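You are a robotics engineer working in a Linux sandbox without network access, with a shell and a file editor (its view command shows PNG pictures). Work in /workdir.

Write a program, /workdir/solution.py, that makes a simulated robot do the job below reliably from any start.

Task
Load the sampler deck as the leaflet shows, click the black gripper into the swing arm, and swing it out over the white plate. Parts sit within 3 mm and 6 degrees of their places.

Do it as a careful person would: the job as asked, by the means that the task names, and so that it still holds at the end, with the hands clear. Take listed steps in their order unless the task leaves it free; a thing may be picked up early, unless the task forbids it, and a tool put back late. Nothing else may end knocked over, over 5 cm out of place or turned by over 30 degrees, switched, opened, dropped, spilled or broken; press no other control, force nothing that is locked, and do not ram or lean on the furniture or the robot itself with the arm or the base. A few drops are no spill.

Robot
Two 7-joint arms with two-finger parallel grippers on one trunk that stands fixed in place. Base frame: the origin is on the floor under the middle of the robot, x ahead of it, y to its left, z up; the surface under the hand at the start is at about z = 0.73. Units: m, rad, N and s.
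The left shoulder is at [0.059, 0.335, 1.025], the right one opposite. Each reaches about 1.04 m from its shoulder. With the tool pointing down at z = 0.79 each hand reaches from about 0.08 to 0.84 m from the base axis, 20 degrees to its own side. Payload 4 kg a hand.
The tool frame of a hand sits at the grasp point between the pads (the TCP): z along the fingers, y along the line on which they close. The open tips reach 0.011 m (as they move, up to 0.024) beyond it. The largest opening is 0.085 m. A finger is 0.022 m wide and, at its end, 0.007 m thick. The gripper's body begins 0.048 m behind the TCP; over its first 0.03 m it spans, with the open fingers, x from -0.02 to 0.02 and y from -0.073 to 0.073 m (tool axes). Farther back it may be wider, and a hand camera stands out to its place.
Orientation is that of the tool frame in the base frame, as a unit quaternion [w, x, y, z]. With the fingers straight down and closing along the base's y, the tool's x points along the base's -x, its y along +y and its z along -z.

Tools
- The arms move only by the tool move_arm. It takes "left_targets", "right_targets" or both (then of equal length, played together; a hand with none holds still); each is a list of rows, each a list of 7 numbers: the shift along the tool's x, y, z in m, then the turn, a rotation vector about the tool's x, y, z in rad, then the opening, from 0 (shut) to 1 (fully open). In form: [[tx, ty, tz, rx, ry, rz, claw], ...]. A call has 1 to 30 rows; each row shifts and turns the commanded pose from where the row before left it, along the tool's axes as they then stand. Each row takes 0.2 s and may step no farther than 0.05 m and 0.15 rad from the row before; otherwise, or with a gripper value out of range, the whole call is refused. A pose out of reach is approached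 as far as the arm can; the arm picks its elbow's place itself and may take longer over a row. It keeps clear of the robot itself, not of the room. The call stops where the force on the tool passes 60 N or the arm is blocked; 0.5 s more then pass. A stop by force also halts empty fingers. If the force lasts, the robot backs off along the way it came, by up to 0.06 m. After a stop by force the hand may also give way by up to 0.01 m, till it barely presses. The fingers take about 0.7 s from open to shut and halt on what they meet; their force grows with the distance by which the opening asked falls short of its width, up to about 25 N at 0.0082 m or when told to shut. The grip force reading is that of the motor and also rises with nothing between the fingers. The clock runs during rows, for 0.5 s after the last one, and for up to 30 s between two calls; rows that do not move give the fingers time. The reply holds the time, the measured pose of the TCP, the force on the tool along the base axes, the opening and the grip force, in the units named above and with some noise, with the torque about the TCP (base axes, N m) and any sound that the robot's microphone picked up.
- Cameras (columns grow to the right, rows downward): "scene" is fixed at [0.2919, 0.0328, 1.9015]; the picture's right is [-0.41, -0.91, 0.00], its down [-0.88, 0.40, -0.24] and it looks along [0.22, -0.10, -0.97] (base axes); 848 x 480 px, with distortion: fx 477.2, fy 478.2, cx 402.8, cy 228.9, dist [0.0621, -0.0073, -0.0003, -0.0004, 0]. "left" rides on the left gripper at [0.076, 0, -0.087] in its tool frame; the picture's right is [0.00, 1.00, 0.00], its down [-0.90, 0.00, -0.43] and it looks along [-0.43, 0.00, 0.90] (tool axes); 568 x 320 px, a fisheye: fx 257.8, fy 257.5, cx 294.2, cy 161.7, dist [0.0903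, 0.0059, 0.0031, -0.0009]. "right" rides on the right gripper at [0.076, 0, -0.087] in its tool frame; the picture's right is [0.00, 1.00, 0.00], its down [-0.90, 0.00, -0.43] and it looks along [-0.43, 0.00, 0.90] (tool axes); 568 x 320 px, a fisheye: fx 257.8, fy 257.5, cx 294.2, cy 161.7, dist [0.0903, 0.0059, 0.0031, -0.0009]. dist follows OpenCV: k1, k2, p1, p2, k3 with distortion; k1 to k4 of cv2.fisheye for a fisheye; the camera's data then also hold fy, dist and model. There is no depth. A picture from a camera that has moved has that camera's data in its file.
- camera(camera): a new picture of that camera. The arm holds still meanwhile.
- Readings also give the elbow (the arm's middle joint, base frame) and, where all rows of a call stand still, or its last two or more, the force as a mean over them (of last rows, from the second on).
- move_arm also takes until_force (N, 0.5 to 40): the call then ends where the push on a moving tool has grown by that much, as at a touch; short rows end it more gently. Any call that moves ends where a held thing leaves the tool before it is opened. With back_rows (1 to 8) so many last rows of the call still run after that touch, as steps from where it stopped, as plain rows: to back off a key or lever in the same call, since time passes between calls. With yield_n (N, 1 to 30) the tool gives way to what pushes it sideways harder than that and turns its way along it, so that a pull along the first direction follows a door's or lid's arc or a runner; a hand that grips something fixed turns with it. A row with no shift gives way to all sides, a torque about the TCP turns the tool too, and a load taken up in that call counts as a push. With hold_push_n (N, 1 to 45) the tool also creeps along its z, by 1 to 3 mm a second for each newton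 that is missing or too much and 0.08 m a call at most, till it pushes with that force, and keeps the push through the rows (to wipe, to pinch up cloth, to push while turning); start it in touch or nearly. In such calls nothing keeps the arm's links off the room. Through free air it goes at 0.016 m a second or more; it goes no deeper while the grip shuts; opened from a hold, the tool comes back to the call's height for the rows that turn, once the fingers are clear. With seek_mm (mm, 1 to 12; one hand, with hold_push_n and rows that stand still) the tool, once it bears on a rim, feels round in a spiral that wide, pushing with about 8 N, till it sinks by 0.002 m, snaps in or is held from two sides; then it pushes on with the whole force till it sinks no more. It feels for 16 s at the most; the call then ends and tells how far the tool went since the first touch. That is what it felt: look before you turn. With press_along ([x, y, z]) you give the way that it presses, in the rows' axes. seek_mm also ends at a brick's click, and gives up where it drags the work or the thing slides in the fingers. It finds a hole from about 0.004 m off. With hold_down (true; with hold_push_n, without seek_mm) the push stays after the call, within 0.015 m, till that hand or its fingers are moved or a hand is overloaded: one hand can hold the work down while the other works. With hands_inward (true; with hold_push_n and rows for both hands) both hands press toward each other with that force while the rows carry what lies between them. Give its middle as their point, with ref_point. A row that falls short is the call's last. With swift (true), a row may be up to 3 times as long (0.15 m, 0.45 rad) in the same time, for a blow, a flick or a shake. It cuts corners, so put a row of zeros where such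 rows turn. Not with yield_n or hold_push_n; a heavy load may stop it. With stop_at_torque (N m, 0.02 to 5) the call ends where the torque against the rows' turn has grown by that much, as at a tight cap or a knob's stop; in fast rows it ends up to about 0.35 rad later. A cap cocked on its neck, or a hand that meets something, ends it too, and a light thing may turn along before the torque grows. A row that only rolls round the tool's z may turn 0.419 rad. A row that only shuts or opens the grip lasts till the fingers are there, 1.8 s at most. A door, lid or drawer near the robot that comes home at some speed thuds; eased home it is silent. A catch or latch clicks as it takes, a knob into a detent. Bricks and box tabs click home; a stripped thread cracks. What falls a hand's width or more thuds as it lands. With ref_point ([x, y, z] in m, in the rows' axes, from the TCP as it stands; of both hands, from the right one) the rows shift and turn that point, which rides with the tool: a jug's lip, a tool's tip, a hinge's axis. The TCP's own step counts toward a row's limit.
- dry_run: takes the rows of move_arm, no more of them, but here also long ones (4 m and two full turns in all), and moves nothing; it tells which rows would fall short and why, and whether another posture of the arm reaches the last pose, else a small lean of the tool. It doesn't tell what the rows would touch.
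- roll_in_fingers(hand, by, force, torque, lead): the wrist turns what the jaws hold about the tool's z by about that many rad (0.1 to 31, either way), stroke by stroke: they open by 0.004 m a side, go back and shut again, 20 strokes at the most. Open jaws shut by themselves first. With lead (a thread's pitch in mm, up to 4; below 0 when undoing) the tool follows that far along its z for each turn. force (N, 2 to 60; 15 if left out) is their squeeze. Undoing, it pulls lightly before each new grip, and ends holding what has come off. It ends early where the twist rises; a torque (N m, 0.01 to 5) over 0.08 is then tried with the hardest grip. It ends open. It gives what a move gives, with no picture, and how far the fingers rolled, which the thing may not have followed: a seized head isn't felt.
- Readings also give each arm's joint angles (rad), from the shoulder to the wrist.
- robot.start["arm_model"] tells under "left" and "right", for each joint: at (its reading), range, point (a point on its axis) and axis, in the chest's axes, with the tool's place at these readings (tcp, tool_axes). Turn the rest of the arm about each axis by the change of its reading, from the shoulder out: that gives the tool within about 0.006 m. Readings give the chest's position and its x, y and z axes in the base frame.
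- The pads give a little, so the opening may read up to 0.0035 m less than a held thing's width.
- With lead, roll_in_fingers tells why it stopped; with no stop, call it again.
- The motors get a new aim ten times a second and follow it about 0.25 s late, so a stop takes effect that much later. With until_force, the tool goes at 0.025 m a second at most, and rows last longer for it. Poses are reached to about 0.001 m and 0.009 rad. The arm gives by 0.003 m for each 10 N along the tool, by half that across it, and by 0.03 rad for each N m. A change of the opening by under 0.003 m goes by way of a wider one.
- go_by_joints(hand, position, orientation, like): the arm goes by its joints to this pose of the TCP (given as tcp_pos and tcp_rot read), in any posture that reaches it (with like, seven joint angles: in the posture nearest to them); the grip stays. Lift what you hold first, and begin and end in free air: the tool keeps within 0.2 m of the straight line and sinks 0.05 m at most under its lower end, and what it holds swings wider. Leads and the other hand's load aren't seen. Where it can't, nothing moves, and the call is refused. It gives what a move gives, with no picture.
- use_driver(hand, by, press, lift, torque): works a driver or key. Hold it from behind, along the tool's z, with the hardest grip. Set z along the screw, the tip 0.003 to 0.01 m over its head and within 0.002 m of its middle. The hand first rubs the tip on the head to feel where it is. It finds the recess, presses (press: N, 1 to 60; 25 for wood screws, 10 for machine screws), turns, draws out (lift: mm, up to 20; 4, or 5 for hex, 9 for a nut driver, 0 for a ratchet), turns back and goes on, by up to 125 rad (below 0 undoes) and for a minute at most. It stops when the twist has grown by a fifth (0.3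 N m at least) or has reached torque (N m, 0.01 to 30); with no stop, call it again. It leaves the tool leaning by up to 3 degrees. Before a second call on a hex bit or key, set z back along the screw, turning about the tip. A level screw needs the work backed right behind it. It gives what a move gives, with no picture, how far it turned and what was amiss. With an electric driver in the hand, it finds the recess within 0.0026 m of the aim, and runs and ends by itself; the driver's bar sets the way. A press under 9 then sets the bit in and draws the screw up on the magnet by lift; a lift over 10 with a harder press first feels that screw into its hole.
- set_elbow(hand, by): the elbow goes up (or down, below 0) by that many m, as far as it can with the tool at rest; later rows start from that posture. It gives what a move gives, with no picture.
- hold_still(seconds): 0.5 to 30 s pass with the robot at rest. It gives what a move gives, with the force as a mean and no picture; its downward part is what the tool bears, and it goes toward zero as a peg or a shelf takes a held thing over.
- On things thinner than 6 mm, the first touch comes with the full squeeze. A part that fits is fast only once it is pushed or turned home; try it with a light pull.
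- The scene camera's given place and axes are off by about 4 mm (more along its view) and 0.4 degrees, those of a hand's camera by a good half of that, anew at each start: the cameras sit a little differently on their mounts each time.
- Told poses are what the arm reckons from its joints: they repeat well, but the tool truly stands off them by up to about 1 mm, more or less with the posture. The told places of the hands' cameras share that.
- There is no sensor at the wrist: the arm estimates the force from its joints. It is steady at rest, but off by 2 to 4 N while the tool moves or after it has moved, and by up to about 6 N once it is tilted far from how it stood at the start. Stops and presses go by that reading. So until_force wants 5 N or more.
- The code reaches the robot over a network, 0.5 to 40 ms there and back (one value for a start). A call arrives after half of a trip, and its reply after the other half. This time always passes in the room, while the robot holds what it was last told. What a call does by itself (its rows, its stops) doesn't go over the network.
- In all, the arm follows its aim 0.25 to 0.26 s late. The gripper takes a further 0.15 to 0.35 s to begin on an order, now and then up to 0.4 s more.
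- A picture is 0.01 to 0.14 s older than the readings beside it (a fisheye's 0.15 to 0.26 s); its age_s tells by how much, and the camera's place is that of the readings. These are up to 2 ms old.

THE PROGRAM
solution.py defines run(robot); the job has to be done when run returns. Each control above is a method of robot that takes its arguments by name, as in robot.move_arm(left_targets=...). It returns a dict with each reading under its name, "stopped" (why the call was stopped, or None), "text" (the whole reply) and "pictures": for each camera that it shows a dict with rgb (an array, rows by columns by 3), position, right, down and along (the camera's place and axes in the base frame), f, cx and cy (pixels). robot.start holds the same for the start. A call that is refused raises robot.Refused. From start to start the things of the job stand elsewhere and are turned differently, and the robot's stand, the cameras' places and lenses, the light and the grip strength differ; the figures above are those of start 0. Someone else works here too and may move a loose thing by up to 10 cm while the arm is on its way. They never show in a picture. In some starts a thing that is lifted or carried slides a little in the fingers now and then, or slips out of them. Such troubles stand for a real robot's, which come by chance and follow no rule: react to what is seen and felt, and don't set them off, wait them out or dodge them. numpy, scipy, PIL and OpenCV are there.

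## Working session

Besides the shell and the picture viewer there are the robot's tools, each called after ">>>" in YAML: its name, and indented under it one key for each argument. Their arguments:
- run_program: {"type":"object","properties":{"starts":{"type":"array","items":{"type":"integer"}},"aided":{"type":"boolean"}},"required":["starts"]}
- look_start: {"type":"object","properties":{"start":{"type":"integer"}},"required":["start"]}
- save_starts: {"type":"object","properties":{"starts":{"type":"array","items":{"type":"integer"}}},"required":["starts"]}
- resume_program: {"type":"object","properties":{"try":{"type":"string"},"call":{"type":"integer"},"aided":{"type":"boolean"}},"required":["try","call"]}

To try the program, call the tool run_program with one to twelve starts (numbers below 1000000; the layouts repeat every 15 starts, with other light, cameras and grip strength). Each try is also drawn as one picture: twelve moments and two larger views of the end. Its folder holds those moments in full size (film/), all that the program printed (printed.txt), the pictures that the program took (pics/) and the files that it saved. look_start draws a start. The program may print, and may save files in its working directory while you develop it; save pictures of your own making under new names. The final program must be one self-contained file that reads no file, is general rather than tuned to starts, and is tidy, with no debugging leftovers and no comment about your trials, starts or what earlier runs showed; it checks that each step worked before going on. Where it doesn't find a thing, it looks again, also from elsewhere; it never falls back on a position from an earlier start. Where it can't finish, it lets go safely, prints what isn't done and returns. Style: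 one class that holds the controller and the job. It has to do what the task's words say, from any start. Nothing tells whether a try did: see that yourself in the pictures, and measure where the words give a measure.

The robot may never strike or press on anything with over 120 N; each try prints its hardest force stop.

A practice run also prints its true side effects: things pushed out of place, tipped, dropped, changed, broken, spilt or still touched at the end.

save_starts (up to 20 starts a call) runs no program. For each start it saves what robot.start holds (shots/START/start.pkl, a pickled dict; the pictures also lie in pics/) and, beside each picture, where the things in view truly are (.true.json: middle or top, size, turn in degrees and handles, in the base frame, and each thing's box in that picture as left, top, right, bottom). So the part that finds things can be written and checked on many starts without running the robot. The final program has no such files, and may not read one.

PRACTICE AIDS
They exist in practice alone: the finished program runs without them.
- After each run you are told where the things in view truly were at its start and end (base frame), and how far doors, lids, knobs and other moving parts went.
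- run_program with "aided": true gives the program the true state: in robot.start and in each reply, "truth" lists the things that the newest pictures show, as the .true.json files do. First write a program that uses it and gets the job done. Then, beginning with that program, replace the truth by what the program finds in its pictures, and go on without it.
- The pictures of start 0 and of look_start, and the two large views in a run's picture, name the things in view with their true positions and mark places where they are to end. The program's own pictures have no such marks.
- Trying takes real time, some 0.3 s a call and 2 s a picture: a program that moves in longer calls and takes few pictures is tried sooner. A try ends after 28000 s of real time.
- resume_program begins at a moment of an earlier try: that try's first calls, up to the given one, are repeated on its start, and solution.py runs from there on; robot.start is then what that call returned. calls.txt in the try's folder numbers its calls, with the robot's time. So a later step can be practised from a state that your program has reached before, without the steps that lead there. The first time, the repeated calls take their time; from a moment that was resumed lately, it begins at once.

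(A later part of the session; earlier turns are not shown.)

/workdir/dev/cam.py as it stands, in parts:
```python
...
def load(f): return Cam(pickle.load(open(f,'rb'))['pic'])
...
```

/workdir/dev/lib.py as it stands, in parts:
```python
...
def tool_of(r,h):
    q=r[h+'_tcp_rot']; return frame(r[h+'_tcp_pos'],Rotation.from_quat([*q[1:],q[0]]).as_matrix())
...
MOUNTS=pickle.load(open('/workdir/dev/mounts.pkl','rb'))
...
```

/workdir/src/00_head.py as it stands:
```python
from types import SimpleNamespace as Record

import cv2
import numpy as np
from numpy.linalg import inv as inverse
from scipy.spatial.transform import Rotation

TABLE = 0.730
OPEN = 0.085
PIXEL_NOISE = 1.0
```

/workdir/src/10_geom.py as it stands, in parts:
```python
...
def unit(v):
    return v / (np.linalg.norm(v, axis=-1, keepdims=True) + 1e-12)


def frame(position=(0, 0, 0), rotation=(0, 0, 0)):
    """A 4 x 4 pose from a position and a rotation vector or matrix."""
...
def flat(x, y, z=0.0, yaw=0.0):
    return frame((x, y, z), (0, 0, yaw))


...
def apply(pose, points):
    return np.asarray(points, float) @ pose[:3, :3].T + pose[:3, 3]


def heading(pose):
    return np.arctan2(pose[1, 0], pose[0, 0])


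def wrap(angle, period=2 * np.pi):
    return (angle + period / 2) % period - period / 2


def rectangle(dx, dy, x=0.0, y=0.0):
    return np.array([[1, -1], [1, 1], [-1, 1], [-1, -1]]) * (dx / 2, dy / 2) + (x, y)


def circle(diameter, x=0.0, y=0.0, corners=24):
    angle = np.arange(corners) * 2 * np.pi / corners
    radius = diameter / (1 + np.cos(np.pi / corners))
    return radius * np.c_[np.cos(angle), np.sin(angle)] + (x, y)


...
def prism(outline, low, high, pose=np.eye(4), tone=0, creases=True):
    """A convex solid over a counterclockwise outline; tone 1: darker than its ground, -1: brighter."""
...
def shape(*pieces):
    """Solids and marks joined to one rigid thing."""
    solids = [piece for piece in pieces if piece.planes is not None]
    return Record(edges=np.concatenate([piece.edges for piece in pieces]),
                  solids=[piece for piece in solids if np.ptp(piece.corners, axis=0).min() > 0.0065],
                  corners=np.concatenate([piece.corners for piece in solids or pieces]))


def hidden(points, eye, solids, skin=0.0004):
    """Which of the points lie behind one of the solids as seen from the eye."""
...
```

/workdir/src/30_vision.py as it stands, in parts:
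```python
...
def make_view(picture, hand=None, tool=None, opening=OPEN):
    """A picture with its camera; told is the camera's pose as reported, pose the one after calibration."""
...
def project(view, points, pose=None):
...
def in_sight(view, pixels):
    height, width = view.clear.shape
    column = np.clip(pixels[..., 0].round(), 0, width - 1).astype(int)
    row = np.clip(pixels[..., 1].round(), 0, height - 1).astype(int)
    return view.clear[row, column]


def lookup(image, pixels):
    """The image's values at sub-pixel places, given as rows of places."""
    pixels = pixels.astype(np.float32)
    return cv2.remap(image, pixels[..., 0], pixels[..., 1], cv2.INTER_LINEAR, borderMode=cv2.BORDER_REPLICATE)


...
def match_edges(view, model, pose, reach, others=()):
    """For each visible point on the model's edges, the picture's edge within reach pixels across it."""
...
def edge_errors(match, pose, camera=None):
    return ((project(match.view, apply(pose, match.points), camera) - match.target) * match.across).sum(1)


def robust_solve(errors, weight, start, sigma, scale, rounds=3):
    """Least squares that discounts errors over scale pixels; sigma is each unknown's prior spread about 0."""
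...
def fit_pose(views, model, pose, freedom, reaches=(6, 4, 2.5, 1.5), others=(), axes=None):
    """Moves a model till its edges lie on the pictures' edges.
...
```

View /workdir/v/a.png

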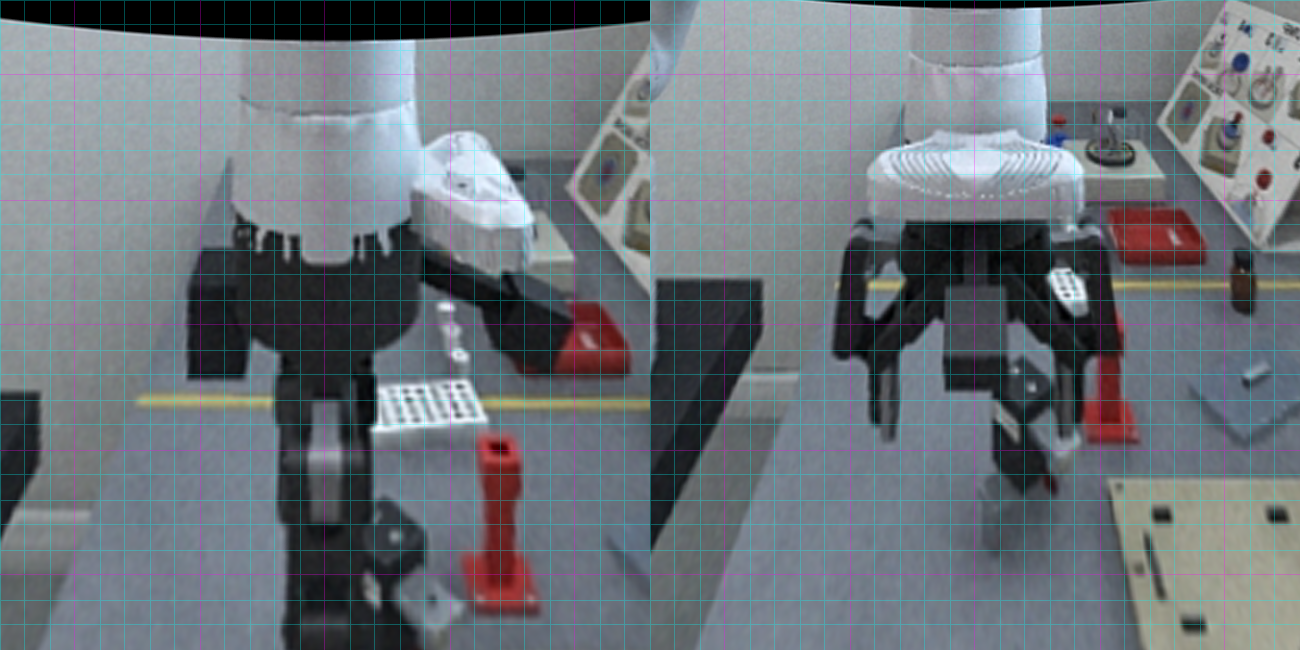

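```bash
cd /workdir
cat > src/20_models.py <<'E'


# ---------------------------------------------------------------- the robot's hand

def tip_reach(opening):
    """How far the finger tips stand beyond the TCP at an opening."""
    return np.sqrt(0.057 ** 2 - (opening / 2 - 0.0045) ** 2) - 0.0322


def finger_outlines(opening):
    """Corner points of the convex pieces of the gripper, in the tool frame."""
    inner, tip = opening / 2, tip_reach(opening)
    sections = [(0.012, [(inner, tip), (inner + 0.008, tip), (inner, tip - 0.039), (inner + 0.008, tip - 0.039)]),
                (0.009, [(inner + 0.007, tip - 0.002), (inner + 0.015, tip - 0.008), (inner + 0.015, tip - 0.04),
                         (inner + 0.007, tip - 0.04)]),
                (0.020, [(inner + 0.002, tip - 0.040), (inner + 0.012, tip - 0.037), (0.022, -0.085), (0.004, -0.08)]),
                (0.015, [(inner + 0.01, tip - 0.04), (inner + 0.033, tip - 0.044), (0.07, -0.085), (0.02, -0.085)])]
    pieces = [np.array([(x, side * y, z) for y, z in outline for x in (-half, half)])
              for half, outline in sections for side in (-1, 1)]
    return pieces + [np.array([(x, y, z) for x in (-0.02, 0.02) for y in (-0.04, 0.04) for z in (-0.062, -0.085)])]


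# ---------------------------------------------------------------- the things of the job

DECK_TOP = 0.012
PIVOT = (0.080, -0.115)
SLOT_X = -0.030
SLOTS = {"tip rack": (0.135, 0.100, 0.050), "tube block": (0.066, 0.112, 0.034), "blue trough": (0.010, 0.100, 0.028),
         "orange trough": (-0.042, 0.100, 0.028), "assay plate": (-0.115, 0.108, 0.054)}
RINGS = {"waste cup": (0.072, 0.125, 0.0533), "dye vial": (0.072, 0.040, 0.038)}


def deck_shape():
    pieces = [prism(rectangle(0.210, 0.350), 0, DECK_TOP)]
    profile = np.array([(0, 0), (0.004, 0), (0.004, 0.006), (0.002, 0.006), (0, 0.003)])
    for y, length, width in SLOTS.values():
        for side in (1, -1):
            stops = [(side * (length / 2 + 0.001), 0, np.pi * (side < 0), 0.58 * width)]
            stops += [(end * (length / 2 - 0.012), side * (width / 2 + 0.001), side * np.pi / 2, 0.013) for end in (1, -1)]
            for dx, dy, yaw, span in stops:
                pose = flat(SLOT_X + dx, y + dy, DECK_TOP, yaw) @ frame(rotation=(np.pi / 2, 0, 0))
                pieces.append(prism(profile, -span / 2, span / 2, pose, tone=1, creases=False))
    for x, y, diameter in RINGS.values():
        pieces.append(prism(circle(diameter, x, y), DECK_TOP, DECK_TOP + 0.007, tone=1, creases=False))
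    return shape(*pieces, prism(circle(0.034, *PIVOT), DECK_TOP, 0.134, creases=False))
E
cat > src/35_search.py <<'E'


def edge_directions(views, xs, ys, height):
    """The pictures' edges laid on a level grid, as complex numbers of twice their direction, averaged."""
    points = np.stack([*np.meshgrid(xs, ys), np.full((len(ys), len(xs)), height)], -1)
    total, seen = np.zeros(points.shape[:2], complex), np.zeros(points.shape[:2])
    for view in views:
        pixels = project(view, points)
        sight = view.pose[:3, 3] - points
        weight = in_sight(view, pixels) * (unit(sight)[..., 2].clip(0) * 0.3 / np.linalg.norm(sight, axis=-1)) ** 2
        level = np.log(lookup(view.image, pixels) + 40)
        slope = cv2.Sobel(level, -1, 1, 0) + 1j * cv2.Sobel(level, -1, 0, 1)
        doubled = (slope ** 2).sum(2)
        total += weight * doubled / (np.abs(doubled) + 0.25)
        seen += weight
    return total / (seen + 0.15)


def search(views, model, rest, centre, span, yaws, count, cell=0.002):
    """Poses on the table, best first, where the pictures show edges like the model's seen from above."""
    xs, ys = (np.arange(c - s, c + s, cell) for c, s in zip(centre, span))
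    rows = model.edges
    up = rest[2, :3]
    front_a, front_b = rows[:, 6:9] @ up > 0.01, rows[:, 9:12] @ up > 0.01
    rows = rows[np.where(rows[:, 15] > 0, front_a | front_b, front_a ^ front_b) & (np.abs(rows[:, 3:6] @ up) < 0.3)]
    rows = rows[~hidden(rows[:, :3], 10 * up, model.solids)]
    points, tangents = apply(rest, rows[:, :3]), rows[:, 3:6] @ rest[:3, :3].T
    places, normals = points[:, 0] + 1j * points[:, 1], 1j * tangents[:, 0] - tangents[:, 1]
    levels = (points[:, 2] / 0.004).round()
    layers = [levels == level for level in np.unique(levels) if np.mean(levels == level) > 0.08]
    size = [cv2.getOptimalDFTSize(len(axis) + int(np.abs(places).max() / cell)) for axis in (ys, xs)]
    blur = np.exp(-12 * (np.fft.fftfreq(size[0])[:, None] ** 2 + np.fft.fftfreq(size[1]) ** 2))
    spectra = [fft2(edge_directions(views, xs, ys, TABLE + points[layer, 2].mean()), size) * blur for layer in layers]
    scores = []
    for yaw in yaws:
        turned = places * np.exp(1j * yaw) / cell
        product = 0
        for layer, spectrum in zip(layers, spectra):
            kernel = np.zeros(size, np.complex64)
            np.add.at(kernel, (turned[layer].imag.round().astype(int), turned[layer].real.round().astype(int)),
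                      (normals[layer] * np.exp(1j * yaw)) ** 2)
            product = product + spectrum * fft2(kernel).conj()
        scores.append(ifft2(product).real[:len(ys), :len(xs)] / len(places))
    best, which = np.max(scores, 0).astype(np.float32), np.argmax(scores, 0)
    peaks = np.argwhere((best == cv2.dilate(best, np.ones((7, 7), np.uint8))) & (best > 0.04))
    peaks = sorted(peaks, key=lambda peak: -best[tuple(peak)])[:count]
    return [Record(pose=flat(xs[j], ys[i], TABLE, yaws[which[i, j]]) @ rest, score=best[i, j]) for i, j in peaks]
E
sed -i 's/^from scipy.spatial.transform import Rotation/from scipy.fft import fft2, ifft2\nfrom scipy.spatial.transform import Rotation/' src/00_head.py
cd dev; cat > t3.py <<'E'
from lib import *
S=deck_shape()
for s in range(15):
    d=pickle.load(open(f'/workdir/shots/{s}/start.pkl','rb'))
    V=[make_view(d['pictures'][h],h,tool_of(d,h)) for h in ('left','right')]
    t=time.time()
    C=search(V,S,np.eye(4),(.6,0),(.35,.55),np.radians(np.arange(-9,10,1.5)),3,cell=.003)
    F=[fit_pose(V,S,c.pose,[.01,.01,0,0,0,.03]) for c in C]
    print(s,[ (np.round((f.pose[:2,3]-MOUNTS[s][0][:2,3])*1000).tolist(),round(float(c.score),2),round(f.agreement,2)) for c,f in zip(C,F)],'%.1f'%(time.time()-t),d['left_tcp_pos'],d['right_tcp_pos'],d['left_tcp_rot'],d['chest position'])
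E
python t3.py
```

```text
0 [([-5.0, 2.0], 0.36, 0.63), ([-4.0, 79.0], 0.15, 0.19), ([-4.0, -58.0], 0.14, 0.22)] 0.2 [0.4848, 0.2458, 1.0728] [0.4989, -0.2155, 1.0477] [0.0, 0.0, 1.0, 0.0] [0.0001, 0.0001, 1.0248]
1 [([-1.0, 1.0], 0.35, 0.53), ([-1.0, -19.0], 0.15, 0.2), ([-1.0, -58.0], 0.14, 0.23)] 0.2 [0.4637, 0.2835, 1.0444] [0.4512, -0.0873, 1.0481] [0.0, -0.001, 1.0, 0.0] [-0.0001, -0.0, 1.025]
2 [([1.0, -0.0], 0.31, 0.57), ([1.0, 60.0], 0.15, 0.26), ([1.0, -59.0], 0.13, 0.28)] 0.2 [0.4288, 0.1665, 1.1011] [0.4009, -0.2251, 1.116] [0.0, 0.0, 1.0, 0.0] [0.0, 0.0002, 1.0249]
3 [([1.0, -1.0], 0.39, 0.66), ([2.0, 26.0], 0.17, 0.21), ([1.0, 77.0], 0.17, 0.2)] 0.2 [0.5043, 0.2011, 1.0525] [0.5095, -0.1892, 1.0498] [0.0, 0.001, 1.0, 0.0] [-0.0, 0.0001, 1.0247]
4 [([-4.0, -1.0], 0.37, 0.69), ([-4.0, 77.0], 0.16, 0.23), ([-3.0, -27.0], 0.16, 0.25)] 0.2 [0.4928, 0.2298, 1.0513] [0.4393, -0.1352, 1.043] [0.001, -0.001, 1.0, 0.0] [-0.0001, -0.0, 1.0248]
5 [([-2.0, -0.0], 0.4, 0.62), ([-1.0, 58.0], 0.2, 0.27), ([-2.0, -59.0], 0.18, 0.24)] 0.2 [0.5173, 0.2987, 1.0299] [0.3741, -0.0379, 1.0984] [0.0, -0.001, 1.0, 0.0] [-0.0, 0.0001, 1.0247]
6 [([-3.0, -3.0], 0.35, 0.76), ([-3.0, 76.0], 0.17, 0.26), ([-3.0, -62.0], 0.15, 0.31)] 0.2 [0.4084, 0.2113, 1.1207] [0.434, -0.1524, 1.0568] [0.0, 0.0, 1.0, 0.0] [-0.0001, -0.0001, 1.0248]
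7 [([-2.0, -3.0], 0.39, 0.67), ([-3.0, 76.0], 0.17, 0.24), ([-2.0, -62.0], 0.16, 0.28)] 0.2 [0.4955, 0.2225, 1.0142] [0.4338, -0.1534, 1.0554] [0.0, 0.0, 1.0, 0.0] [-0.0001, -0.0, 1.025]
8 [([-1.0, 1.0], 0.4, 0.66), ([-1.0, -24.0], 0.19, 0.25), ([-1.0, 80.0], 0.18, 0.24)] 0.2 [0.4237, 0.1793, 1.069] [0.5177, -0.1647, 1.0126] [0.0, -0.001, 1.0, 0.0] [0.0001, -0.0001, 1.0247]
9 [([0.0, 0.0], 0.36, 0.53), ([1.0, 78.0], 0.15, 0.2), ([1.0, 55.0], 0.15, 0.22)] 0.2 [0.4718, 0.2703, 1.0441] [0.4476, -0.1055, 1.0768] [0.001, -0.001, 1.0, -0.002] [-0.0, 0.0001, 1.0247]
10 [([-2.0, 1.0], 0.32, 0.82), ([-2.0, -22.0], 0.15, 0.3), ([-2.0, -52.0], 0.13, 0.35)] 0.2 [0.4409, 0.1295, 1.0549] [0.4755, -0.2629, 1.0545] [0.0, 0.0, 1.0, 0.0] [-0.0001, -0.0001, 1.025]
11 [([-2.0, -1.0], 0.34, 0.47), ([0.0, 56.0], 0.17, 0.18), ([0.0, -29.0], 0.16, 0.16)] 0.2 [0.4505, 0.0936, 1.0755] [0.3847, -0.2519, 1.1139] [0.0, 0.0, 1.0, 0.001] [0.0001, 0.0003, 1.0248]
12 [([-3.0, 1.0], 0.33, 0.45), ([-2.0, 79.0], 0.15, 0.19), ([-2.0, 57.0], 0.14, 0.21)] 0.2 [0.4265, 0.1721, 1.1137] [0.4583, -0.2917, 1.0581] [0.0, -0.001, 1.0, 0.0] [-0.0001, -0.0001, 1.0247]
13 [([-2.0, 1.0], 0.35, 0.63), ([0.0, 80.0], 0.16, 0.16), ([-1.0, 59.0], 0.15, 0.2)] 0.2 [0.4009, 0.2254, 1.1038] [0.4469, -0.1072, 1.11] [0.0, 0.0, 1.0, 0.0] [0.0, -0.0002, 1.0248]
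14 [([-0.0, -1.0], 0.38, 0.53), ([0.0, 80.0], 0.19, 0.2), ([-0.0, 131.0], 0.16, 0.19)] 0.2 [0.5192, 0.161, 1.0357] [0.4986, -0.2167, 1.0582] [0.0, 0.0, 1.0, 0.0] [0.0, -0.0, 1.0248]
```

```bash
cd /workdir; cat > src/15_arm.py <<'E'


# ---------------------------------------------------------------- the arms
# A station is a tool pose as [x, y, z, yaw, lean toward x, lean toward y]. The yaw counts on past half a turn, as
# the wrist does; at 0 the hand's camera stands toward the robot.

SIDE = {"left": 1, "right": -1}
DOWN = np.diag([-1.0, 1.0, -1.0])


def station_pose(station):
    lean = Rotation.from_rotvec([station[5], -station[4], 0]) * Rotation.from_rotvec([0, 0, station[3]])
    return frame(station[:3], lean.as_matrix() @ DOWN)


def pose_station(pose, near_yaw):
    along = pose[:3, 2]
    lean = unit(along[:2]) * np.arccos(np.clip(-along[2], -1, 1))
    yaw = heading(Rotation.from_rotvec([-lean[1], lean[0], 0]).as_matrix() @ pose[:3, :3] @ DOWN)
    return np.array([*pose[:3, 3], near_yaw + wrap(yaw - near_yaw), *lean])


def shifted(station, shift):
    return station + np.r_[shift, 0, 0, 0]


def arm_span(hand, station):
    """The line from the shoulder to the wrist."""
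    return apply(station_pose(station), (0, 0, -0.31)) - (0.059, 0.335 * SIDE[hand], 1.025)


def strain(hand, station):
    """How near a station is to the arm's limits: 0 at ease, over 1 out of reach."""
    span = arm_span(hand, station)
    length = np.linalg.norm(span)
    twist = np.degrees(SIDE[hand] * (station[3] - np.arctan2(span[1], span[0])))
    return max(0, (length - 0.66) / 0.06, (0.33 - length) / 0.08, (50 - twist) / 45, (twist - 275) / 45)


def within_reach(hand, station):
    """The station, drawn toward the shoulder as far as the arm's length demands."""
    span = arm_span(hand, station)
    excess = np.linalg.norm(span[:2]) - np.sqrt(0.72 ** 2 - span[2] ** 2)
    return shifted(station, np.r_[-max(excess, 0) * unit(span[:2]), 0])


def viewpoint(hand, target, distance, yaw, lean_x=0.0, lean_y=0.0):
    """The station from which the hand's camera looks at a point; angles in degrees."""
    station = np.r_[target, np.radians([yaw, lean_x, lean_y])]
    station[:3] = apply(station_pose(station), np.array([0.43, 0, -0.903]) * distance - (0.076, 0, -0.087))
    return within_reach(hand, station)


def interpolate(stations, step=0.047, turn=0.13):
    """Evenly spaced stations along a path, without its first."""
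    result = []
    for a, b in zip(stations, stations[1:]):
        size = max(np.linalg.norm((b - a)[:3]) / step, np.linalg.norm((b - a)[3:]) / turn)
        result += list(np.linspace(a, b, int(np.ceil(size - 0.002)) + 1)[1:])
    return result or [stations[-1]]


def tool_rows(stations, opening):
    """The rows of move_arm that lead from the first station through the others."""
    poses = [station_pose(station) for station in stations]
    steps = [inverse(a) @ b for a, b in zip(poses, poses[1:])]
    return [[*map(float, step[:3, 3]), *map(float, Rotation.from_matrix(step[:3, :3]).as_rotvec()),
             float(min(opening / OPEN, 1))] for step in steps]
E
cat > src/50_robot.py <<'E'


class Unfinished(Exception):
    """A step of the job can't be done."""


class DeckLoader:
    """Finds the parts, loads the sampler deck, mounts the gripper and swings it over the plate."""

    def __init__(self, robot):
        self.robot = robot
        self.station = {hand: np.zeros(6) for hand in SIDE}
        self.opening = {hand: OPEN for hand in SIDE}
        self.mount = {hand: np.eye(4) for hand in SIDE}
        self.deck = None
        self.note(robot.start)

    # ------------------------------------------------------------ moving and looking

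    def note(self, reply):
        self.reply = reply
        for hand in SIDE:
            w, x, y, z = reply[hand + "_tcp_rot"]
            pose = frame(reply[hand + "_tcp_pos"], Rotation.from_quat([x, y, z, w]).as_matrix())
            self.station[hand] = pose_station(pose, self.station[hand][3])

    def tool(self, hand):
        return station_pose(self.station[hand])

    def move(self, paths, still=0, step=0.047, **options):
        """Leads hands through lists of stations, then rests for some rows. Tells whether nothing stopped them."""
        tracks = {hand: interpolate([self.station[hand], *path], step) for hand, path in paths.items()}
        count = max(map(len, tracks.values())) + still
        tracks = {hand: [self.station[hand], *track, *[track[-1]] * (count - len(track))] for hand, track in tracks.items()}
        for first in range(0, count, 30):
            pieces = {hand: track[first:first + 31] for hand, track in tracks.items()}
            rows = {hand + "_targets": tool_rows(piece, self.opening[hand]) for hand, piece in pieces.items()}
            reply = self.robot.move_arm(**rows, **options)
            for hand, piece in pieces.items():
                self.station[hand] = min(piece[::-1], key=lambda station: self.distance(hand, station, reply))
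            self.note(reply)
            if reply["stopped"] or any(self.distance(hand, piece[-1], reply) > 0.02 for hand, piece in pieces.items()):
                return False
        return True

    @staticmethod
    def distance(hand, station, reply):
        w, x, y, z = reply[hand + "_tcp_rot"]
        pose = station_pose(station)
        turn = Rotation.from_quat([x, y, z, w]).inv() * Rotation.from_matrix(pose[:3, :3])
        return np.linalg.norm(pose[:3, 3] - reply[hand + "_tcp_pos"]) + 0.1 * turn.magnitude()

    def view_of(self, hand, picture):
        view = make_view(picture, hand, self.tool(hand), self.reply[hand + "_opening"])
        view.pose = view.told @ self.mount[hand]
        return view

    def look(self, hand):
        return self.view_of(hand, self.robot.camera(camera=hand)["pictures"][hand])

    def look_with_both(self, left, right):
        self.move({"left": [left], "right": [right]}, still=SETTLE)
        return [self.look(hand) for hand in SIDE]

    def on_deck(self, x, y, z=0.0):
        return apply(self.deck, (x, y, z))

    # ------------------------------------------------------------ finding things

    def find_deck(self):
        views = [self.view_of(hand, self.robot.start["pictures"][hand]) for hand in SIDE]
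        for x, y in ((0.6, 0.0), (0.6, 0.15), (0.6, -0.15), (0.45, 0.0), (None, None)):
            guesses = search(views, DECK, np.eye(4), (0.6, 0), (0.35, 0.55), np.radians(np.arange(-21, 22, 1.5)), 3, 0.003)
            fits = [fit_pose(views, DECK, guess.pose, (0.01, 0.01, 0, 0, 0, 0.03)) for guess in guesses]
            best = max(fits, key=lambda fit: fit.agreement, default=None)
            if best and best.agreement > 0.38:
                self.deck = best.pose
                return
            if x is not None:
                views = self.look_with_both(*(viewpoint(hand, (x, y + 0.15 * side, TABLE), 0.42, 180 * side, 25)
                                              for hand, side in SIDE.items()))
        raise Unfinished("the deck was not found")

    def survey(self):
        """Pictures of the deck from several sides and of the table around it."""
        views = []
        for yaw, lean in ((90, -15), (270, 15)):
            views += self.look_with_both(viewpoint("left", self.on_deck(-0.04, 0.15), 0.3, yaw, 10, lean),
                                         viewpoint("right", self.on_deck(-0.04, -0.15), 0.3, yaw - 360, 10, lean))
        for x, y, lean in ((-0.19, 0.13, 25), (0, 0.13, 25), (0.17, 0.13, 35), (0.17, -0.09, 35), (0, -0.09, 25),
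                           (-0.19, -0.09, 25)):
            views += self.look_with_both(*(viewpoint(hand, self.on_deck(x, y + 0.24 * side), 0.38, 180 * side, lean)
                                           for hand, side in SIDE.items()))
        return views

    def calibrate(self, views):
        """Fits the deck's place and the way both cameras sit on their mounts to all the pictures at once."""
        start = self.deck

        def unpack(x):
            return start @ flat(x[0], x[1], 0, x[2]), {"left": frame(x[3:6], x[6:9]), "right": frame(x[9:12], x[12:])}

        def errors(x):
            deck, mount = unpack(x)
            return np.concatenate([edge_errors(match, deck, match.view.told @ mount[match.view.hand]) for match in matches])

        x = np.zeros(15)
        sigma = np.array([0.01, 0.01, 0.03] + 2 * ([0.002] * 3 + [0.004] * 3))
        for reach in (7, 5, 3, 2, 1.5):
            matches = [m for m in (match_edges(view, DECK, self.deck, reach) for view in views) if m]
            x, _ = robust_solve(errors, np.concatenate([match.weight for match in matches]), x, sigma, 0.6 * reach)
            self.deck, self.mount = unpack(x)
            for view in views:
                view.pose = view.told @ self.mount[view.hand]
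E
cat >> src/20_models.py <<'E'


DECK = deck_shape()
E
echo 'SETTLE = 4' >> src/00_head.py
cat > build.sh <<'E'
#!/bin/bash
cd /workdir; cat src/*.py "$@" > solution.py; python -m py_compile solution.py && wc -l solution.py
E
chmod +x build.sh
cat > dev/collect.py <<'E'

import pickle
def run(robot):
    L=DeckLoader(robot); rec=[]; cam=robot.camera; truth={}
    class R:
        start=robot.start
        def move_arm(s,**k): return robot.move_arm(**k)
        def camera(s,camera):
            r=cam(camera=camera); truth.update({t['name']:t for t in r.get('truth') or []})
            rec.append((r['pictures'][camera],camera,L.tool(camera),L.reply[camera+'_opening'])); return r
    L.robot=R()
    L.find_deck(); V=L.survey(); L.calibrate(V)
    T=lambda n:np.array(truth[n]['centre'])
    park={'left':np.array([.35,.52,1.05,np.pi,0,0]),'right':np.array([.35,-.52,1.05,-np.pi,0,0])}
    L.move({h:[park[h]] for h in SIDE})
    h='right'; g=T('plate gripper')
    for tgt,d,yaw,lx,ly in [(L.on_deck(-.07,-.22,.05),.24,-100,10,0),(L.on_deck(.08,-.17,.11),.17,-90,15,0),(L.on_deck(.06,-.15,.09),.2,-20,10,0)]:
        L.move({h:[viewpoint(h,tgt,d,yaw,lx,ly)]},still=SETTLE); L.look(h)
    L.move({h:[shifted(L.station[h],(-.05,0,.05)),park[h]]})
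    for n,d,yaws in (('plate gripper',.22,(70,190)),('tip rack',.23,(180,)),('plate cover',.25,(180,))):
        g=T(n)
        if g[0]>.72: continue
        h='left' if g[1]>0 else 'right'
        for yaw in yaws:
            s=viewpoint(h,g,d,yaw*SIDE[h],5); s[2]=max(s[2],.89)
            L.move({h:[shifted(s,(0,0,.05)),s]},still=SETTLE); L.look(h)
        L.move({h:[shifted(s,(0,0,.07)),park[h]]})
    pickle.dump(dict(rec=rec,truth=truth,deck=L.deck,mount=L.mount),open('set.pkl','wb'))
    print(np.round(apply(L.deck,(*PIVOT,0))[:2]-truth['swing arm']['pivot'][:2],4),round(heading(L.deck),4))
E
./build.sh dev/collect.py
```

```text
566 solution.py
```

>>> run_program:
  starts: [0,1,2,3,4,5,6,7]
  aided: true

```text
start 0: the program ran to its end; ended at 77 s after 44 calls; force stops 0; side effects: none; picture: runs/010_start0/film.png
truly, at the start (base frame, m): tip rack middle [0.479, 0.197, 0.757], turned 39.0 degrees; tube block middle [0.406, -0.037, 0.745], turned -43.0 degrees; blue trough middle [0.559, 0.398, 0.751], turned -135.0 degrees; orange trough middle [0.64, 0.257, 0.751], turned -64.0 degrees; assay plate middle [0.498, -0.441, 0.739], turned -98.0 degrees; plate cover middle [0.68, -0.322, 0.741], turned -118.0 degrees; dye vial middle [0.72, -0.433, 0.761], turned 23.0 degrees; waste cup middle [0.927, -0.39, 0.757], turned 35.0 degrees; red cryo tube middle [0.885, 0.189, 0.762], turned 45.0 degrees; yellow cryo tube middle [0.837, 0.199, 0.762], turned 163.0 degrees; green cryo tube middle [0.629, 0.152, 0.762], turned -175.0 degrees; purple cryo tube middle [0.669, 0.18, 0.762], turned 117.0 degrees; plate gripper middle [0.463, -0.205, 0.782], turned 50.0 degrees; swing arm middle [0.705, -0.2, 0.849], turned to 0.0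 degrees (shut 0.0, open 90.0); roller middle [0.545, -0.501, 0.742], turned -90.0 degrees; blue fitting middle [0.411, 0.518, 0.736], turned 0.0 degrees
truly, at the end (base frame, m): tip rack middle [0.479, 0.197, 0.757], turned 39.0 degrees; tube block middle [0.406, -0.037, 0.745], turned -43.0 degrees; blue trough middle [0.559, 0.398, 0.751], turned -135.0 degrees; orange trough middle [0.64, 0.257, 0.751], turned -64.0 degrees; assay plate middle [0.498, -0.441, 0.739], turned -98.0 degrees; plate cover middle [0.68, -0.322, 0.741], turned -118.0 degrees; dye vial middle [0.72, -0.433, 0.761], turned 23.0 degrees; waste cup middle [0.927, -0.39, 0.757], turned 35.0 degrees; red cryo tube middle [0.885, 0.189, 0.762], turned 45.0 degrees; yellow cryo tube middle [0.837, 0.199, 0.762], turned 163.0 degrees; green cryo tube middle [0.629, 0.152, 0.762], turned -175.0 degrees; purple cryo tube middle [0.669, 0.18, 0.762], turned 117.0 degrees; plate gripper middle [0.463, -0.205, 0.782], turned 50.0 degrees; white fitting middle [0.337, 0.518, 0.736], turned 0.0 degrees; yellow fitting middle [0.374, 0.53, 0.736], turned 0.0 degrees; red fitting middle [0.3, 0.53, 0.736], turned 0.0 degrees
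truly, parts that move: swing arm turns from 0 (shut) to 90 (open) degrees: 0 at the start, 0 to 0 on the way, 0 at the end
[-0.0003 -0.0008] -0.0013

start 1: the program ran to its end; ended at 74 s after 44 calls; force stops 0; side effects: none; picture: runs/010_start1/film.png
truly, at the start (base frame, m): tip rack middle [0.568, 0.345, 0.757], turned -164.0 degrees; tube block middle [0.638, 0.2, 0.745], turned 90.0 degrees; blue trough middle [0.66, 0.336, 0.751], turned -174.0 degrees; orange trough middle [0.391, 0.046, 0.751], turned 6.0 degrees; assay plate middle [0.667, -0.288, 0.739], turned -89.0 degrees; plate cover middle [0.428, -0.356, 0.741], turned 142.0 degrees; dye vial middle [0.445, -0.114, 0.761], turned 0.0 degrees; waste cup middle [0.786, -0.314, 0.757], turned -100.0 degrees; red cryo tube middle [0.732, 0.382, 0.762], turned 159.0 degrees; yellow cryo tube middle [0.829, 0.224, 0.762], turned -14.0 degrees; green cryo tube middle [0.716, -0.073, 0.762], turned 163.0 degrees; purple cryo tube middle [0.716, 0.092, 0.762], turned -14.0 degrees; plate gripper middle [0.349, -0.14, 0.782], turned -140.0 degrees; swing arm middle [0.655, -0.15, 0.849], turned to 0.0 degrees (shut 0.0, open 90.0); cryo tube stand middle [0.74, 0.275, 0.742], turned -90.0 degrees; blue fitting middle [0.361, 0.568, 0.736], turned 0.0 degrees
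truly, at the end (base frame, m): tip rack middle [0.568, 0.345, 0.757], turned -164.0 degrees; tube block middle [0.638, 0.2, 0.745], turned 90.0 degrees; blue trough middle [0.66, 0.336, 0.751], turned -174.0 degrees; orange trough middle [0.391, 0.046, 0.751], turned 6.0 degrees; assay plate middle [0.667, -0.288, 0.739], turned -89.0 degrees; plate cover middle [0.428, -0.356, 0.741], turned 142.0 degrees; dye vial middle [0.445, -0.114, 0.761], turned 0.0 degrees; waste cup middle [0.786, -0.314, 0.757], turned -100.0 degrees; red cryo tube middle [0.732, 0.382, 0.762], turned 159.0 degrees; yellow cryo tube middle [0.829, 0.224, 0.762], turned -14.0 degrees; green cryo tube middle [0.716, -0.073, 0.762], turned 163.0 degrees; purple cryo tube middle [0.716, 0.092, 0.762], turned -14.0 degrees; plate gripper middle [0.349, -0.14, 0.782], turned -140.0 degrees; blue fitting middle [0.361, 0.568, 0.736], turned 0.0 degrees; yellow fitting middle [0.324, 0.58, 0.736], turned 0.0 degrees; green fitting middle [0.398, 0.58, 0.736], turned 0.0 degrees
truly, parts that move: swing arm turns from 0 (shut) to 90 (open) degrees: 0 at the start, 0 to 0 on the way, 0 at the end
[0.0001 0.0008] 0.0016

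start 2: the program ran to its end; ended at 77 s after 44 calls; force stops 0; side effects: none; picture: runs/010_start2/film.png
truly, at the start (base frame, m): tip rack middle [0.372, -0.026, 0.757], turned -58.0 degrees; tube block middle [0.45, 0.284, 0.745], turned -14.0 degrees; blue trough middle [0.624, 0.201, 0.751], turned 94.0 degrees; orange trough middle [0.359, 0.107, 0.751], turned 99.0 degrees; assay plate middle [0.569, -0.402, 0.739], turned -155.0 degrees; plate cover middle [0.717, -0.366, 0.741], turned 117.0 degrees; dye vial middle [0.601, -0.27, 0.761], turned -124.0 degrees; waste cup middle [0.878, -0.356, 0.757], turned -150.0 degrees; red cryo tube middle [0.619, 0.263, 0.762], turned -170.0 degrees; yellow cryo tube middle [0.669, 0.288, 0.762], turned 115.0 degrees; green cryo tube middle [0.797, 0.355, 0.762], turned -89.0 degrees; purple cryo tube middle [0.447, 0.149, 0.762], turned 66.0 degrees; plate gripper middle [0.468, -0.243, 0.782], turned -142.0 degrees; swing arm middle [0.655, -0.2, 0.849], turned to 0.0 degrees (shut 0.0, open 90.0)
truly, at the end (base frame, m): tip rack middle [0.372, -0.026, 0.757], turned -58.0 degrees; tube block middle [0.45, 0.284, 0.745], turned -14.0 degrees; blue trough middle [0.624, 0.201, 0.751], turned 94.0 degrees; orange trough middle [0.359, 0.107, 0.751], turned 99.0 degrees; assay plate middle [0.569, -0.402, 0.739], turned -155.0 degrees; plate cover middle [0.717, -0.366, 0.741], turned 117.0 degrees; dye vial middle [0.601, -0.27, 0.761], turned -124.0 degrees; waste cup middle [0.878, -0.356, 0.757], turned -150.0 degrees; red cryo tube middle [0.619, 0.263, 0.762], turned -170.0 degrees; yellow cryo tube middle [0.669, 0.288, 0.762], turned 115.0 degrees; green cryo tube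 middle [0.797, 0.355, 0.762], turned -89.0 degrees; purple cryo tube middle [0.447, 0.149, 0.762], turned 66.0 degrees; plate gripper middle [0.468, -0.243, 0.782], turned -142.0 degrees; blue fitting middle [0.361, 0.518, 0.736], turned 0.0 degrees; yellow fitting middle [0.324, 0.53, 0.736], turned 0.0 degrees; green fitting middle [0.398, 0.53, 0.736], turned 0.0 degrees
truly, parts that move: swing arm turns from 0 (shut) to 90 (open) degrees: 0 at the start, 0 to 0 on the way, 0 at the end
[-0.0006 -0.0001] -0.0009

start 3: the program ran to its end; ended at 68 s after 41 calls; force stops 0; side effects: none; picture: runs/010_start3/film.png
truly, at the start (base frame, m): tip rack middle [0.593, 0.283, 0.757], turned 85.0 degrees; tube block middle [0.651, 0.162, 0.745], turned 85.0 degrees; blue trough middle [0.429, 0.201, 0.751], turned 178.0 degrees; orange trough middle [0.699, 0.284, 0.751], turned -148.0 degrees; assay plate middle [0.632, -0.296, 0.739], turned -106.0 degrees; plate cover middle [0.822, -0.362, 0.741], turned -64.0 degrees; dye vial middle [0.645, -0.416, 0.761], turned -13.0 degrees; waste cup middle [0.836, -0.457, 0.757], turned 95.0 degrees; red cryo tube middle [0.457, 0.339, 0.762], turned 52.0 degrees; yellow cryo tube middle [0.93, 0.173, 0.762], turned -180.0 degrees; green cryo tube middle [0.435, 0.094, 0.762], turned 50.0 degrees; purple cryo tube middle [0.51, 0.319, 0.762], turned 100.0 degrees; plate gripper middle [0.428, -0.054, 0.782], turned -101.0 degrees; swing arm middle [0.705, -0.2, 0.849], turned to 0.0 degrees (shut 0.0, open 90.0); cryo tube stand middle [0.79, 0.225, 0.742], turned -90.0 degrees; roller middle [0.545, -0.501, 0.742], turned -90.0 degrees
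truly, at the end (base frame, m): tip rack middle [0.593, 0.283, 0.757], turned 85.0 degrees; tube block middle [0.651, 0.162, 0.745], turned 85.0 degrees; blue trough middle [0.429, 0.201, 0.751], turned 178.0 degrees; orange trough middle [0.699, 0.284, 0.751], turned -148.0 degrees; assay plate middle [0.632, -0.296, 0.739], turned -106.0 degrees; plate cover middle [0.822, -0.362, 0.741], turned -64.0 degrees; dye vial middle [0.645, -0.416, 0.761], turned -13.0 degrees; waste cup middle [0.836, -0.457, 0.757], turned 95.0 degrees; red cryo tube middle [0.457, 0.339, 0.762], turned 52.0 degrees; green cryo tube middle [0.435, 0.094, 0.762], turned 50.0 degrees; purple cryo tube middle [0.51, 0.319, 0.762], turned 100.0 degrees; plate gripper middle [0.428, -0.054, 0.782], turned -101.0 degrees; green fitting middle [0.448, 0.53, 0.736], turned 0.0 degrees; roller middle [0.545, -0.501, 0.742], turned -90.0 degrees; roller middle [0.545, -0.543, 0.742], turned -90.0 degrees; roller middle [0.545, -0.585, 0.742], turned -90.0 degrees
truly, parts that move: swing arm turns from 0 (shut) to 90 (open) degrees: 0 at the start, 0 to 0 on the way, 0 at the end
[-0.     -0.0005] 0.0001

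start 4: the program ran to its end; ended at 74 s after 44 calls; force stops 0; side effects: none; picture: runs/010_start4/film.png
truly, at the start (base frame, m): tip rack middle [0.595, 0.398, 0.757], turned 5.0 degrees; tube block middle [0.439, 0.052, 0.745], turned 104.0 degrees; blue trough middle [0.762, 0.142, 0.751], turned -171.0 degrees; orange trough middle [0.451, 0.257, 0.751], turned -169.0 degrees; assay plate middle [0.723, -0.374, 0.739], turned -148.0 degrees; plate cover middle [0.672, -0.257, 0.741], turned -85.0 degrees; dye vial middle [0.597, -0.333, 0.761], turned 6.0 degrees; waste cup middle [0.831, -0.305, 0.757], turned 79.0 degrees; red cryo tube middle [0.64, 0.207, 0.762], turned -97.0 degrees; yellow cryo tube middle [0.722, 0.388, 0.762], turned 88.0 degrees; green cryo tube middle [0.669, 0.333, 0.762], turned -142.0 degrees; purple cryo tube middle [0.882, 0.226, 0.762], turned -64.0 degrees; plate gripper middle [0.494, -0.353, 0.782], turned -146.0 degrees; swing arm middle [0.705, -0.15, 0.849], turned to 0.0 degrees (shut 0.0, open 90.0); cryo tube stand middle [0.79, 0.275, 0.742], turned -90.0 degrees; roller middle [0.545, -0.451, 0.742], turned -90.0 degrees
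truly, at the end (base frame, m): tip rack middle [0.595, 0.398, 0.757], turned 5.0 degrees; tube block middle [0.439, 0.052, 0.745], turned 104.0 degrees; blue trough middle [0.762, 0.142, 0.751], turned -171.0 degrees; orange trough middle [0.451, 0.257, 0.751], turned -169.0 degrees; assay plate middle [0.723, -0.374, 0.739], turned -148.0 degrees; plate cover middle [0.672, -0.257, 0.741], turned -85.0 degrees; dye vial middle [0.597, -0.333, 0.761], turned 6.0 degrees; waste cup middle [0.831, -0.305, 0.757], turned 79.0 degrees; red cryo tube middle [0.64, 0.207, 0.762], turned -97.0 degrees; yellow cryo tube middle [0.722, 0.388, 0.762], turned 88.0 degrees; green cryo tube middle [0.669, 0.333, 0.762], turned -142.0 degrees; purple cryo tube middle [0.882, 0.226, 0.762], turned -64.0 degrees; plate gripper middle [0.494, -0.353, 0.782], turned -146.0 degrees; white fitting middle [0.337, 0.568, 0.736], turned 0.0 degrees; yellow fitting middle [0.374, 0.58, 0.736], turned 0.0 degrees; blue fitting middle [0.411, 0.568, 0.736], turned 0.0 degrees
truly, parts that move: swing arm turns from 0 (shut) to 90 (open) degrees: 0 at the start, 0 to 0 on the way, 0 at the end
[-0.0006  0.0005] -0.0012

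start 5: the program ran to its end; ended at 71 s after 44 calls; force stops 0; side effects: none; picture: runs/010_start5/film.png
truly, at the start (base frame, m): tip rack middle [0.329, 0.205, 0.757], turned -30.0 degrees; tube block middle [0.557, 0.385, 0.745], turned 80.0 degrees; blue trough middle [0.646, 0.537, 0.751], turned -68.0 degrees; orange trough middle [0.669, 0.384, 0.751], turned -32.0 degrees; assay plate middle [0.85, -0.167, 0.739], turned 113.0 degrees; plate cover middle [0.55, -0.149, 0.741], turned -70.0 degrees; dye vial middle [0.799, -0.274, 0.761], turned 116.0 degrees; waste cup middle [0.674, -0.073, 0.757], turned -152.0 degrees; red cryo tube middle [0.796, 0.442, 0.762], turned 164.0 degrees; yellow cryo tube middle [0.714, 0.247, 0.762], turned -15.0 degrees; green cryo tube middle [0.722, 0.081, 0.762], turned 169.0 degrees; purple cryo tube middle [0.791, 0.574, 0.762], turned -152.0 degrees; plate gripper middle [0.346, 0.085, 0.782], turned 137.0 degrees; swing arm middle [0.655, 0.0, 0.849], turned to 0.0 degrees (shut 0.0, open 90.0); cryo tube stand middle [0.74, 0.425, 0.742], turned -90.0 degrees; deck leaflet middle [0.858, 0.115, 0.863], turned -94.0 degrees
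truly, at the end (base frame, m): tip rack middle [0.329, 0.205, 0.757], turned -30.0 degrees; tube block middle [0.557, 0.385, 0.745], turned 80.0 degrees; blue trough middle [0.646, 0.537, 0.751], turned -68.0 degrees; orange trough middle [0.669, 0.384, 0.751], turned -32.0 degrees; assay plate middle [0.85, -0.167, 0.739], turned 113.0 degrees; plate cover middle [0.55, -0.149, 0.741], turned -70.0 degrees; dye vial middle [0.799, -0.274, 0.761], turned 116.0 degrees; waste cup middle [0.674, -0.073, 0.757], turned -152.0 degrees; red cryo tube middle [0.796, 0.442, 0.762], turned 164.0 degrees; yellow cryo tube middle [0.714, 0.247, 0.762], turned -15.0 degrees; green cryo tube middle [0.722, 0.081, 0.762], turned 169.0 degrees; purple cryo tube middle [0.791, 0.574, 0.762], turned -152.0 degrees; plate gripper middle [0.346, 0.085, 0.782], turned 137.0 degrees; roller middle [0.495, -0.385, 0.742], turned -90.0 degrees; blue fitting middle [0.361, 0.718, 0.736], turned 0.0 degrees; white fitting middle [0.287, 0.718, 0.736], turned 0.0 degrees
truly, parts that move: swing arm turns from 0 (shut) to 90 (open) degrees: 0 at the start, 0 to 0 on the way, 0 at the end
[-0.0001  0.0004] 0.0008

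start 6: the program ran to its end; ended at 77 s after 44 calls; force stops 0; side effects: none; picture: runs/010_start6/film.png
truly, at the start (base frame, m): tip rack middle [0.403, 0.0, 0.757], turned 79.0 degrees; tube block middle [0.41, 0.23, 0.745], turned 6.0 degrees; blue trough middle [0.434, 0.093, 0.751], turned 121.0 degrees; orange trough middle [0.633, 0.258, 0.751], turned -83.0 degrees; assay plate middle [0.652, -0.386, 0.739], turned -109.0 degrees; plate cover middle [0.652, -0.237, 0.741], turned -85.0 degrees; dye vial middle [0.653, -0.309, 0.761], turned 12.0 degrees; waste cup middle [0.804, -0.403, 0.757], turned 176.0 degrees; red cryo tube middle [0.721, 0.342, 0.762], turned -141.0 degrees; yellow cryo tube middle [0.532, 0.276, 0.762], turned -15.0 degrees; green cryo tube middle [0.867, 0.154, 0.762], turned 20.0 degrees; purple cryo tube middle [0.666, 0.175, 0.762], turned 116.0 degrees; plate gripper middle [0.403, -0.19, 0.782], turned 55.0 degrees; swing arm middle [0.705, -0.15, 0.849], turned to 0.0 degrees (shut 0.0, open 90.0); roller middle [0.545, -0.451, 0.742], turned -90.0 degrees
truly, at the end (base frame, m): tip rack middle [0.403, 0.0, 0.757], turned 79.0 degrees; tube block middle [0.41, 0.23, 0.745], turned 6.0 degrees; blue trough middle [0.434, 0.093, 0.751], turned 121.0 degrees; orange trough middle [0.633, 0.258, 0.751], turned -83.0 degrees; assay plate middle [0.652, -0.386, 0.739], turned -109.0 degrees; plate cover middle [0.652, -0.237, 0.741], turned -85.0 degrees; dye vial middle [0.653, -0.309, 0.761], turned 12.0 degrees; waste cup middle [0.804, -0.403, 0.757], turned 176.0 degrees; red cryo tube middle [0.721, 0.342, 0.762], turned -141.0 degrees; yellow cryo tube middle [0.532, 0.276, 0.762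], turned -15.0 degrees; green cryo tube middle [0.867, 0.154, 0.762], turned 20.0 degrees; purple cryo tube middle [0.666, 0.175, 0.762], turned 116.0 degrees; plate gripper middle [0.403, -0.19, 0.782], turned 55.0 degrees; white fitting middle [0.337, 0.568, 0.736], turned 0.0 degrees; yellow fitting middle [0.374, 0.58, 0.736], turned 0.0 degrees; blue fitting middle [0.411, 0.568, 0.736], turned 0.0 degrees
truly, parts that move: swing arm turns from 0 (shut) to 90 (open) degrees: 0 at the start, 0 to 0 on the way, 0 at the end
[0.0007 0.0003] 0.0009

start 7: the program ran to its end; ended at 63 s after 39 calls; force stops 0; side effects: none; picture: runs/010_start7/film.png
truly, at the start (base frame, m): tip rack middle [0.455, 0.331, 0.757], turned -176.0 degrees; tube block middle [0.432, 0.156, 0.745], turned -11.0 degrees; blue trough middle [0.606, 0.302, 0.751], turned -99.0 degrees; orange trough middle [0.621, 0.399, 0.751], turned 117.0 degrees; assay plate middle [0.35, -0.29, 0.739], turned -45.0 degrees; plate cover middle [0.631, -0.243, 0.741], turned -85.0 degrees; dye vial middle [0.682, -0.407, 0.761], turned -31.0 degrees; waste cup middle [0.603, -0.401, 0.757], turned 96.0 degrees; red cryo tube middle [0.714, 0.127, 0.762], turned -174.0 degrees; yellow cryo tube middle [0.65, 0.214, 0.762], turned -110.0 degrees; green cryo tube middle [0.504, 0.215, 0.762], turned -125.0 degrees; purple cryo tube middle [0.605, 0.225, 0.762], turned 42.0 degrees; plate gripper middle [0.775, -0.324, 0.782], turned -151.0 degrees; swing arm middle [0.655, -0.15, 0.849], turned to 0.0 degrees (shut 0.0, open 90.0); cryo tube stand middle [0.74, 0.275, 0.742], turned -90.0 degrees; roller middle [0.495, -0.451, 0.742], turned -90.0 degrees
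truly, at the end (base frame, m): tip rack middle [0.455, 0.331, 0.757], turned -176.0 degrees; tube block middle [0.432, 0.156, 0.745], turned -11.0 degrees; blue trough middle [0.606, 0.302, 0.751], turned -99.0 degrees; orange trough middle [0.621, 0.399, 0.751], turned 117.0 degrees; assay plate middle [0.35, -0.29, 0.739], turned -45.0 degrees; plate cover middle [0.631, -0.243, 0.741], turned -85.0 degrees; dye vial middle [0.682, -0.407, 0.761], turned -31.0 degrees; waste cup middle [0.603, -0.401, 0.757], turned 96.0 degrees; red cryo tube middle [0.714, 0.127, 0.762], turned -174.0 degrees; yellow cryo tube middle [0.65, 0.214, 0.762], turned -110.0 degrees; green cryo tube middle [0.504, 0.215, 0.762], turned -125.0 degrees; purple cryo tube middle [0.605, 0.225, 0.762], turned 42.0 degrees; plate gripper middle [0.775, -0.324, 0.782], turned -151.0 degrees; blue fitting middle [0.361, 0.568, 0.736], turned 0.0 degrees; yellow fitting middle [0.324, 0.58, 0.736], turned 0.0 degrees; green fitting middle [0.398, 0.58, 0.736], turned 0.0 degrees
truly, parts that move: swing arm turns from 0 (shut) to 90 (open) degrees: 0 at the start, 0 to 0 on the way, 0 at the end
[0.0001 0.0001] -0.0001
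```

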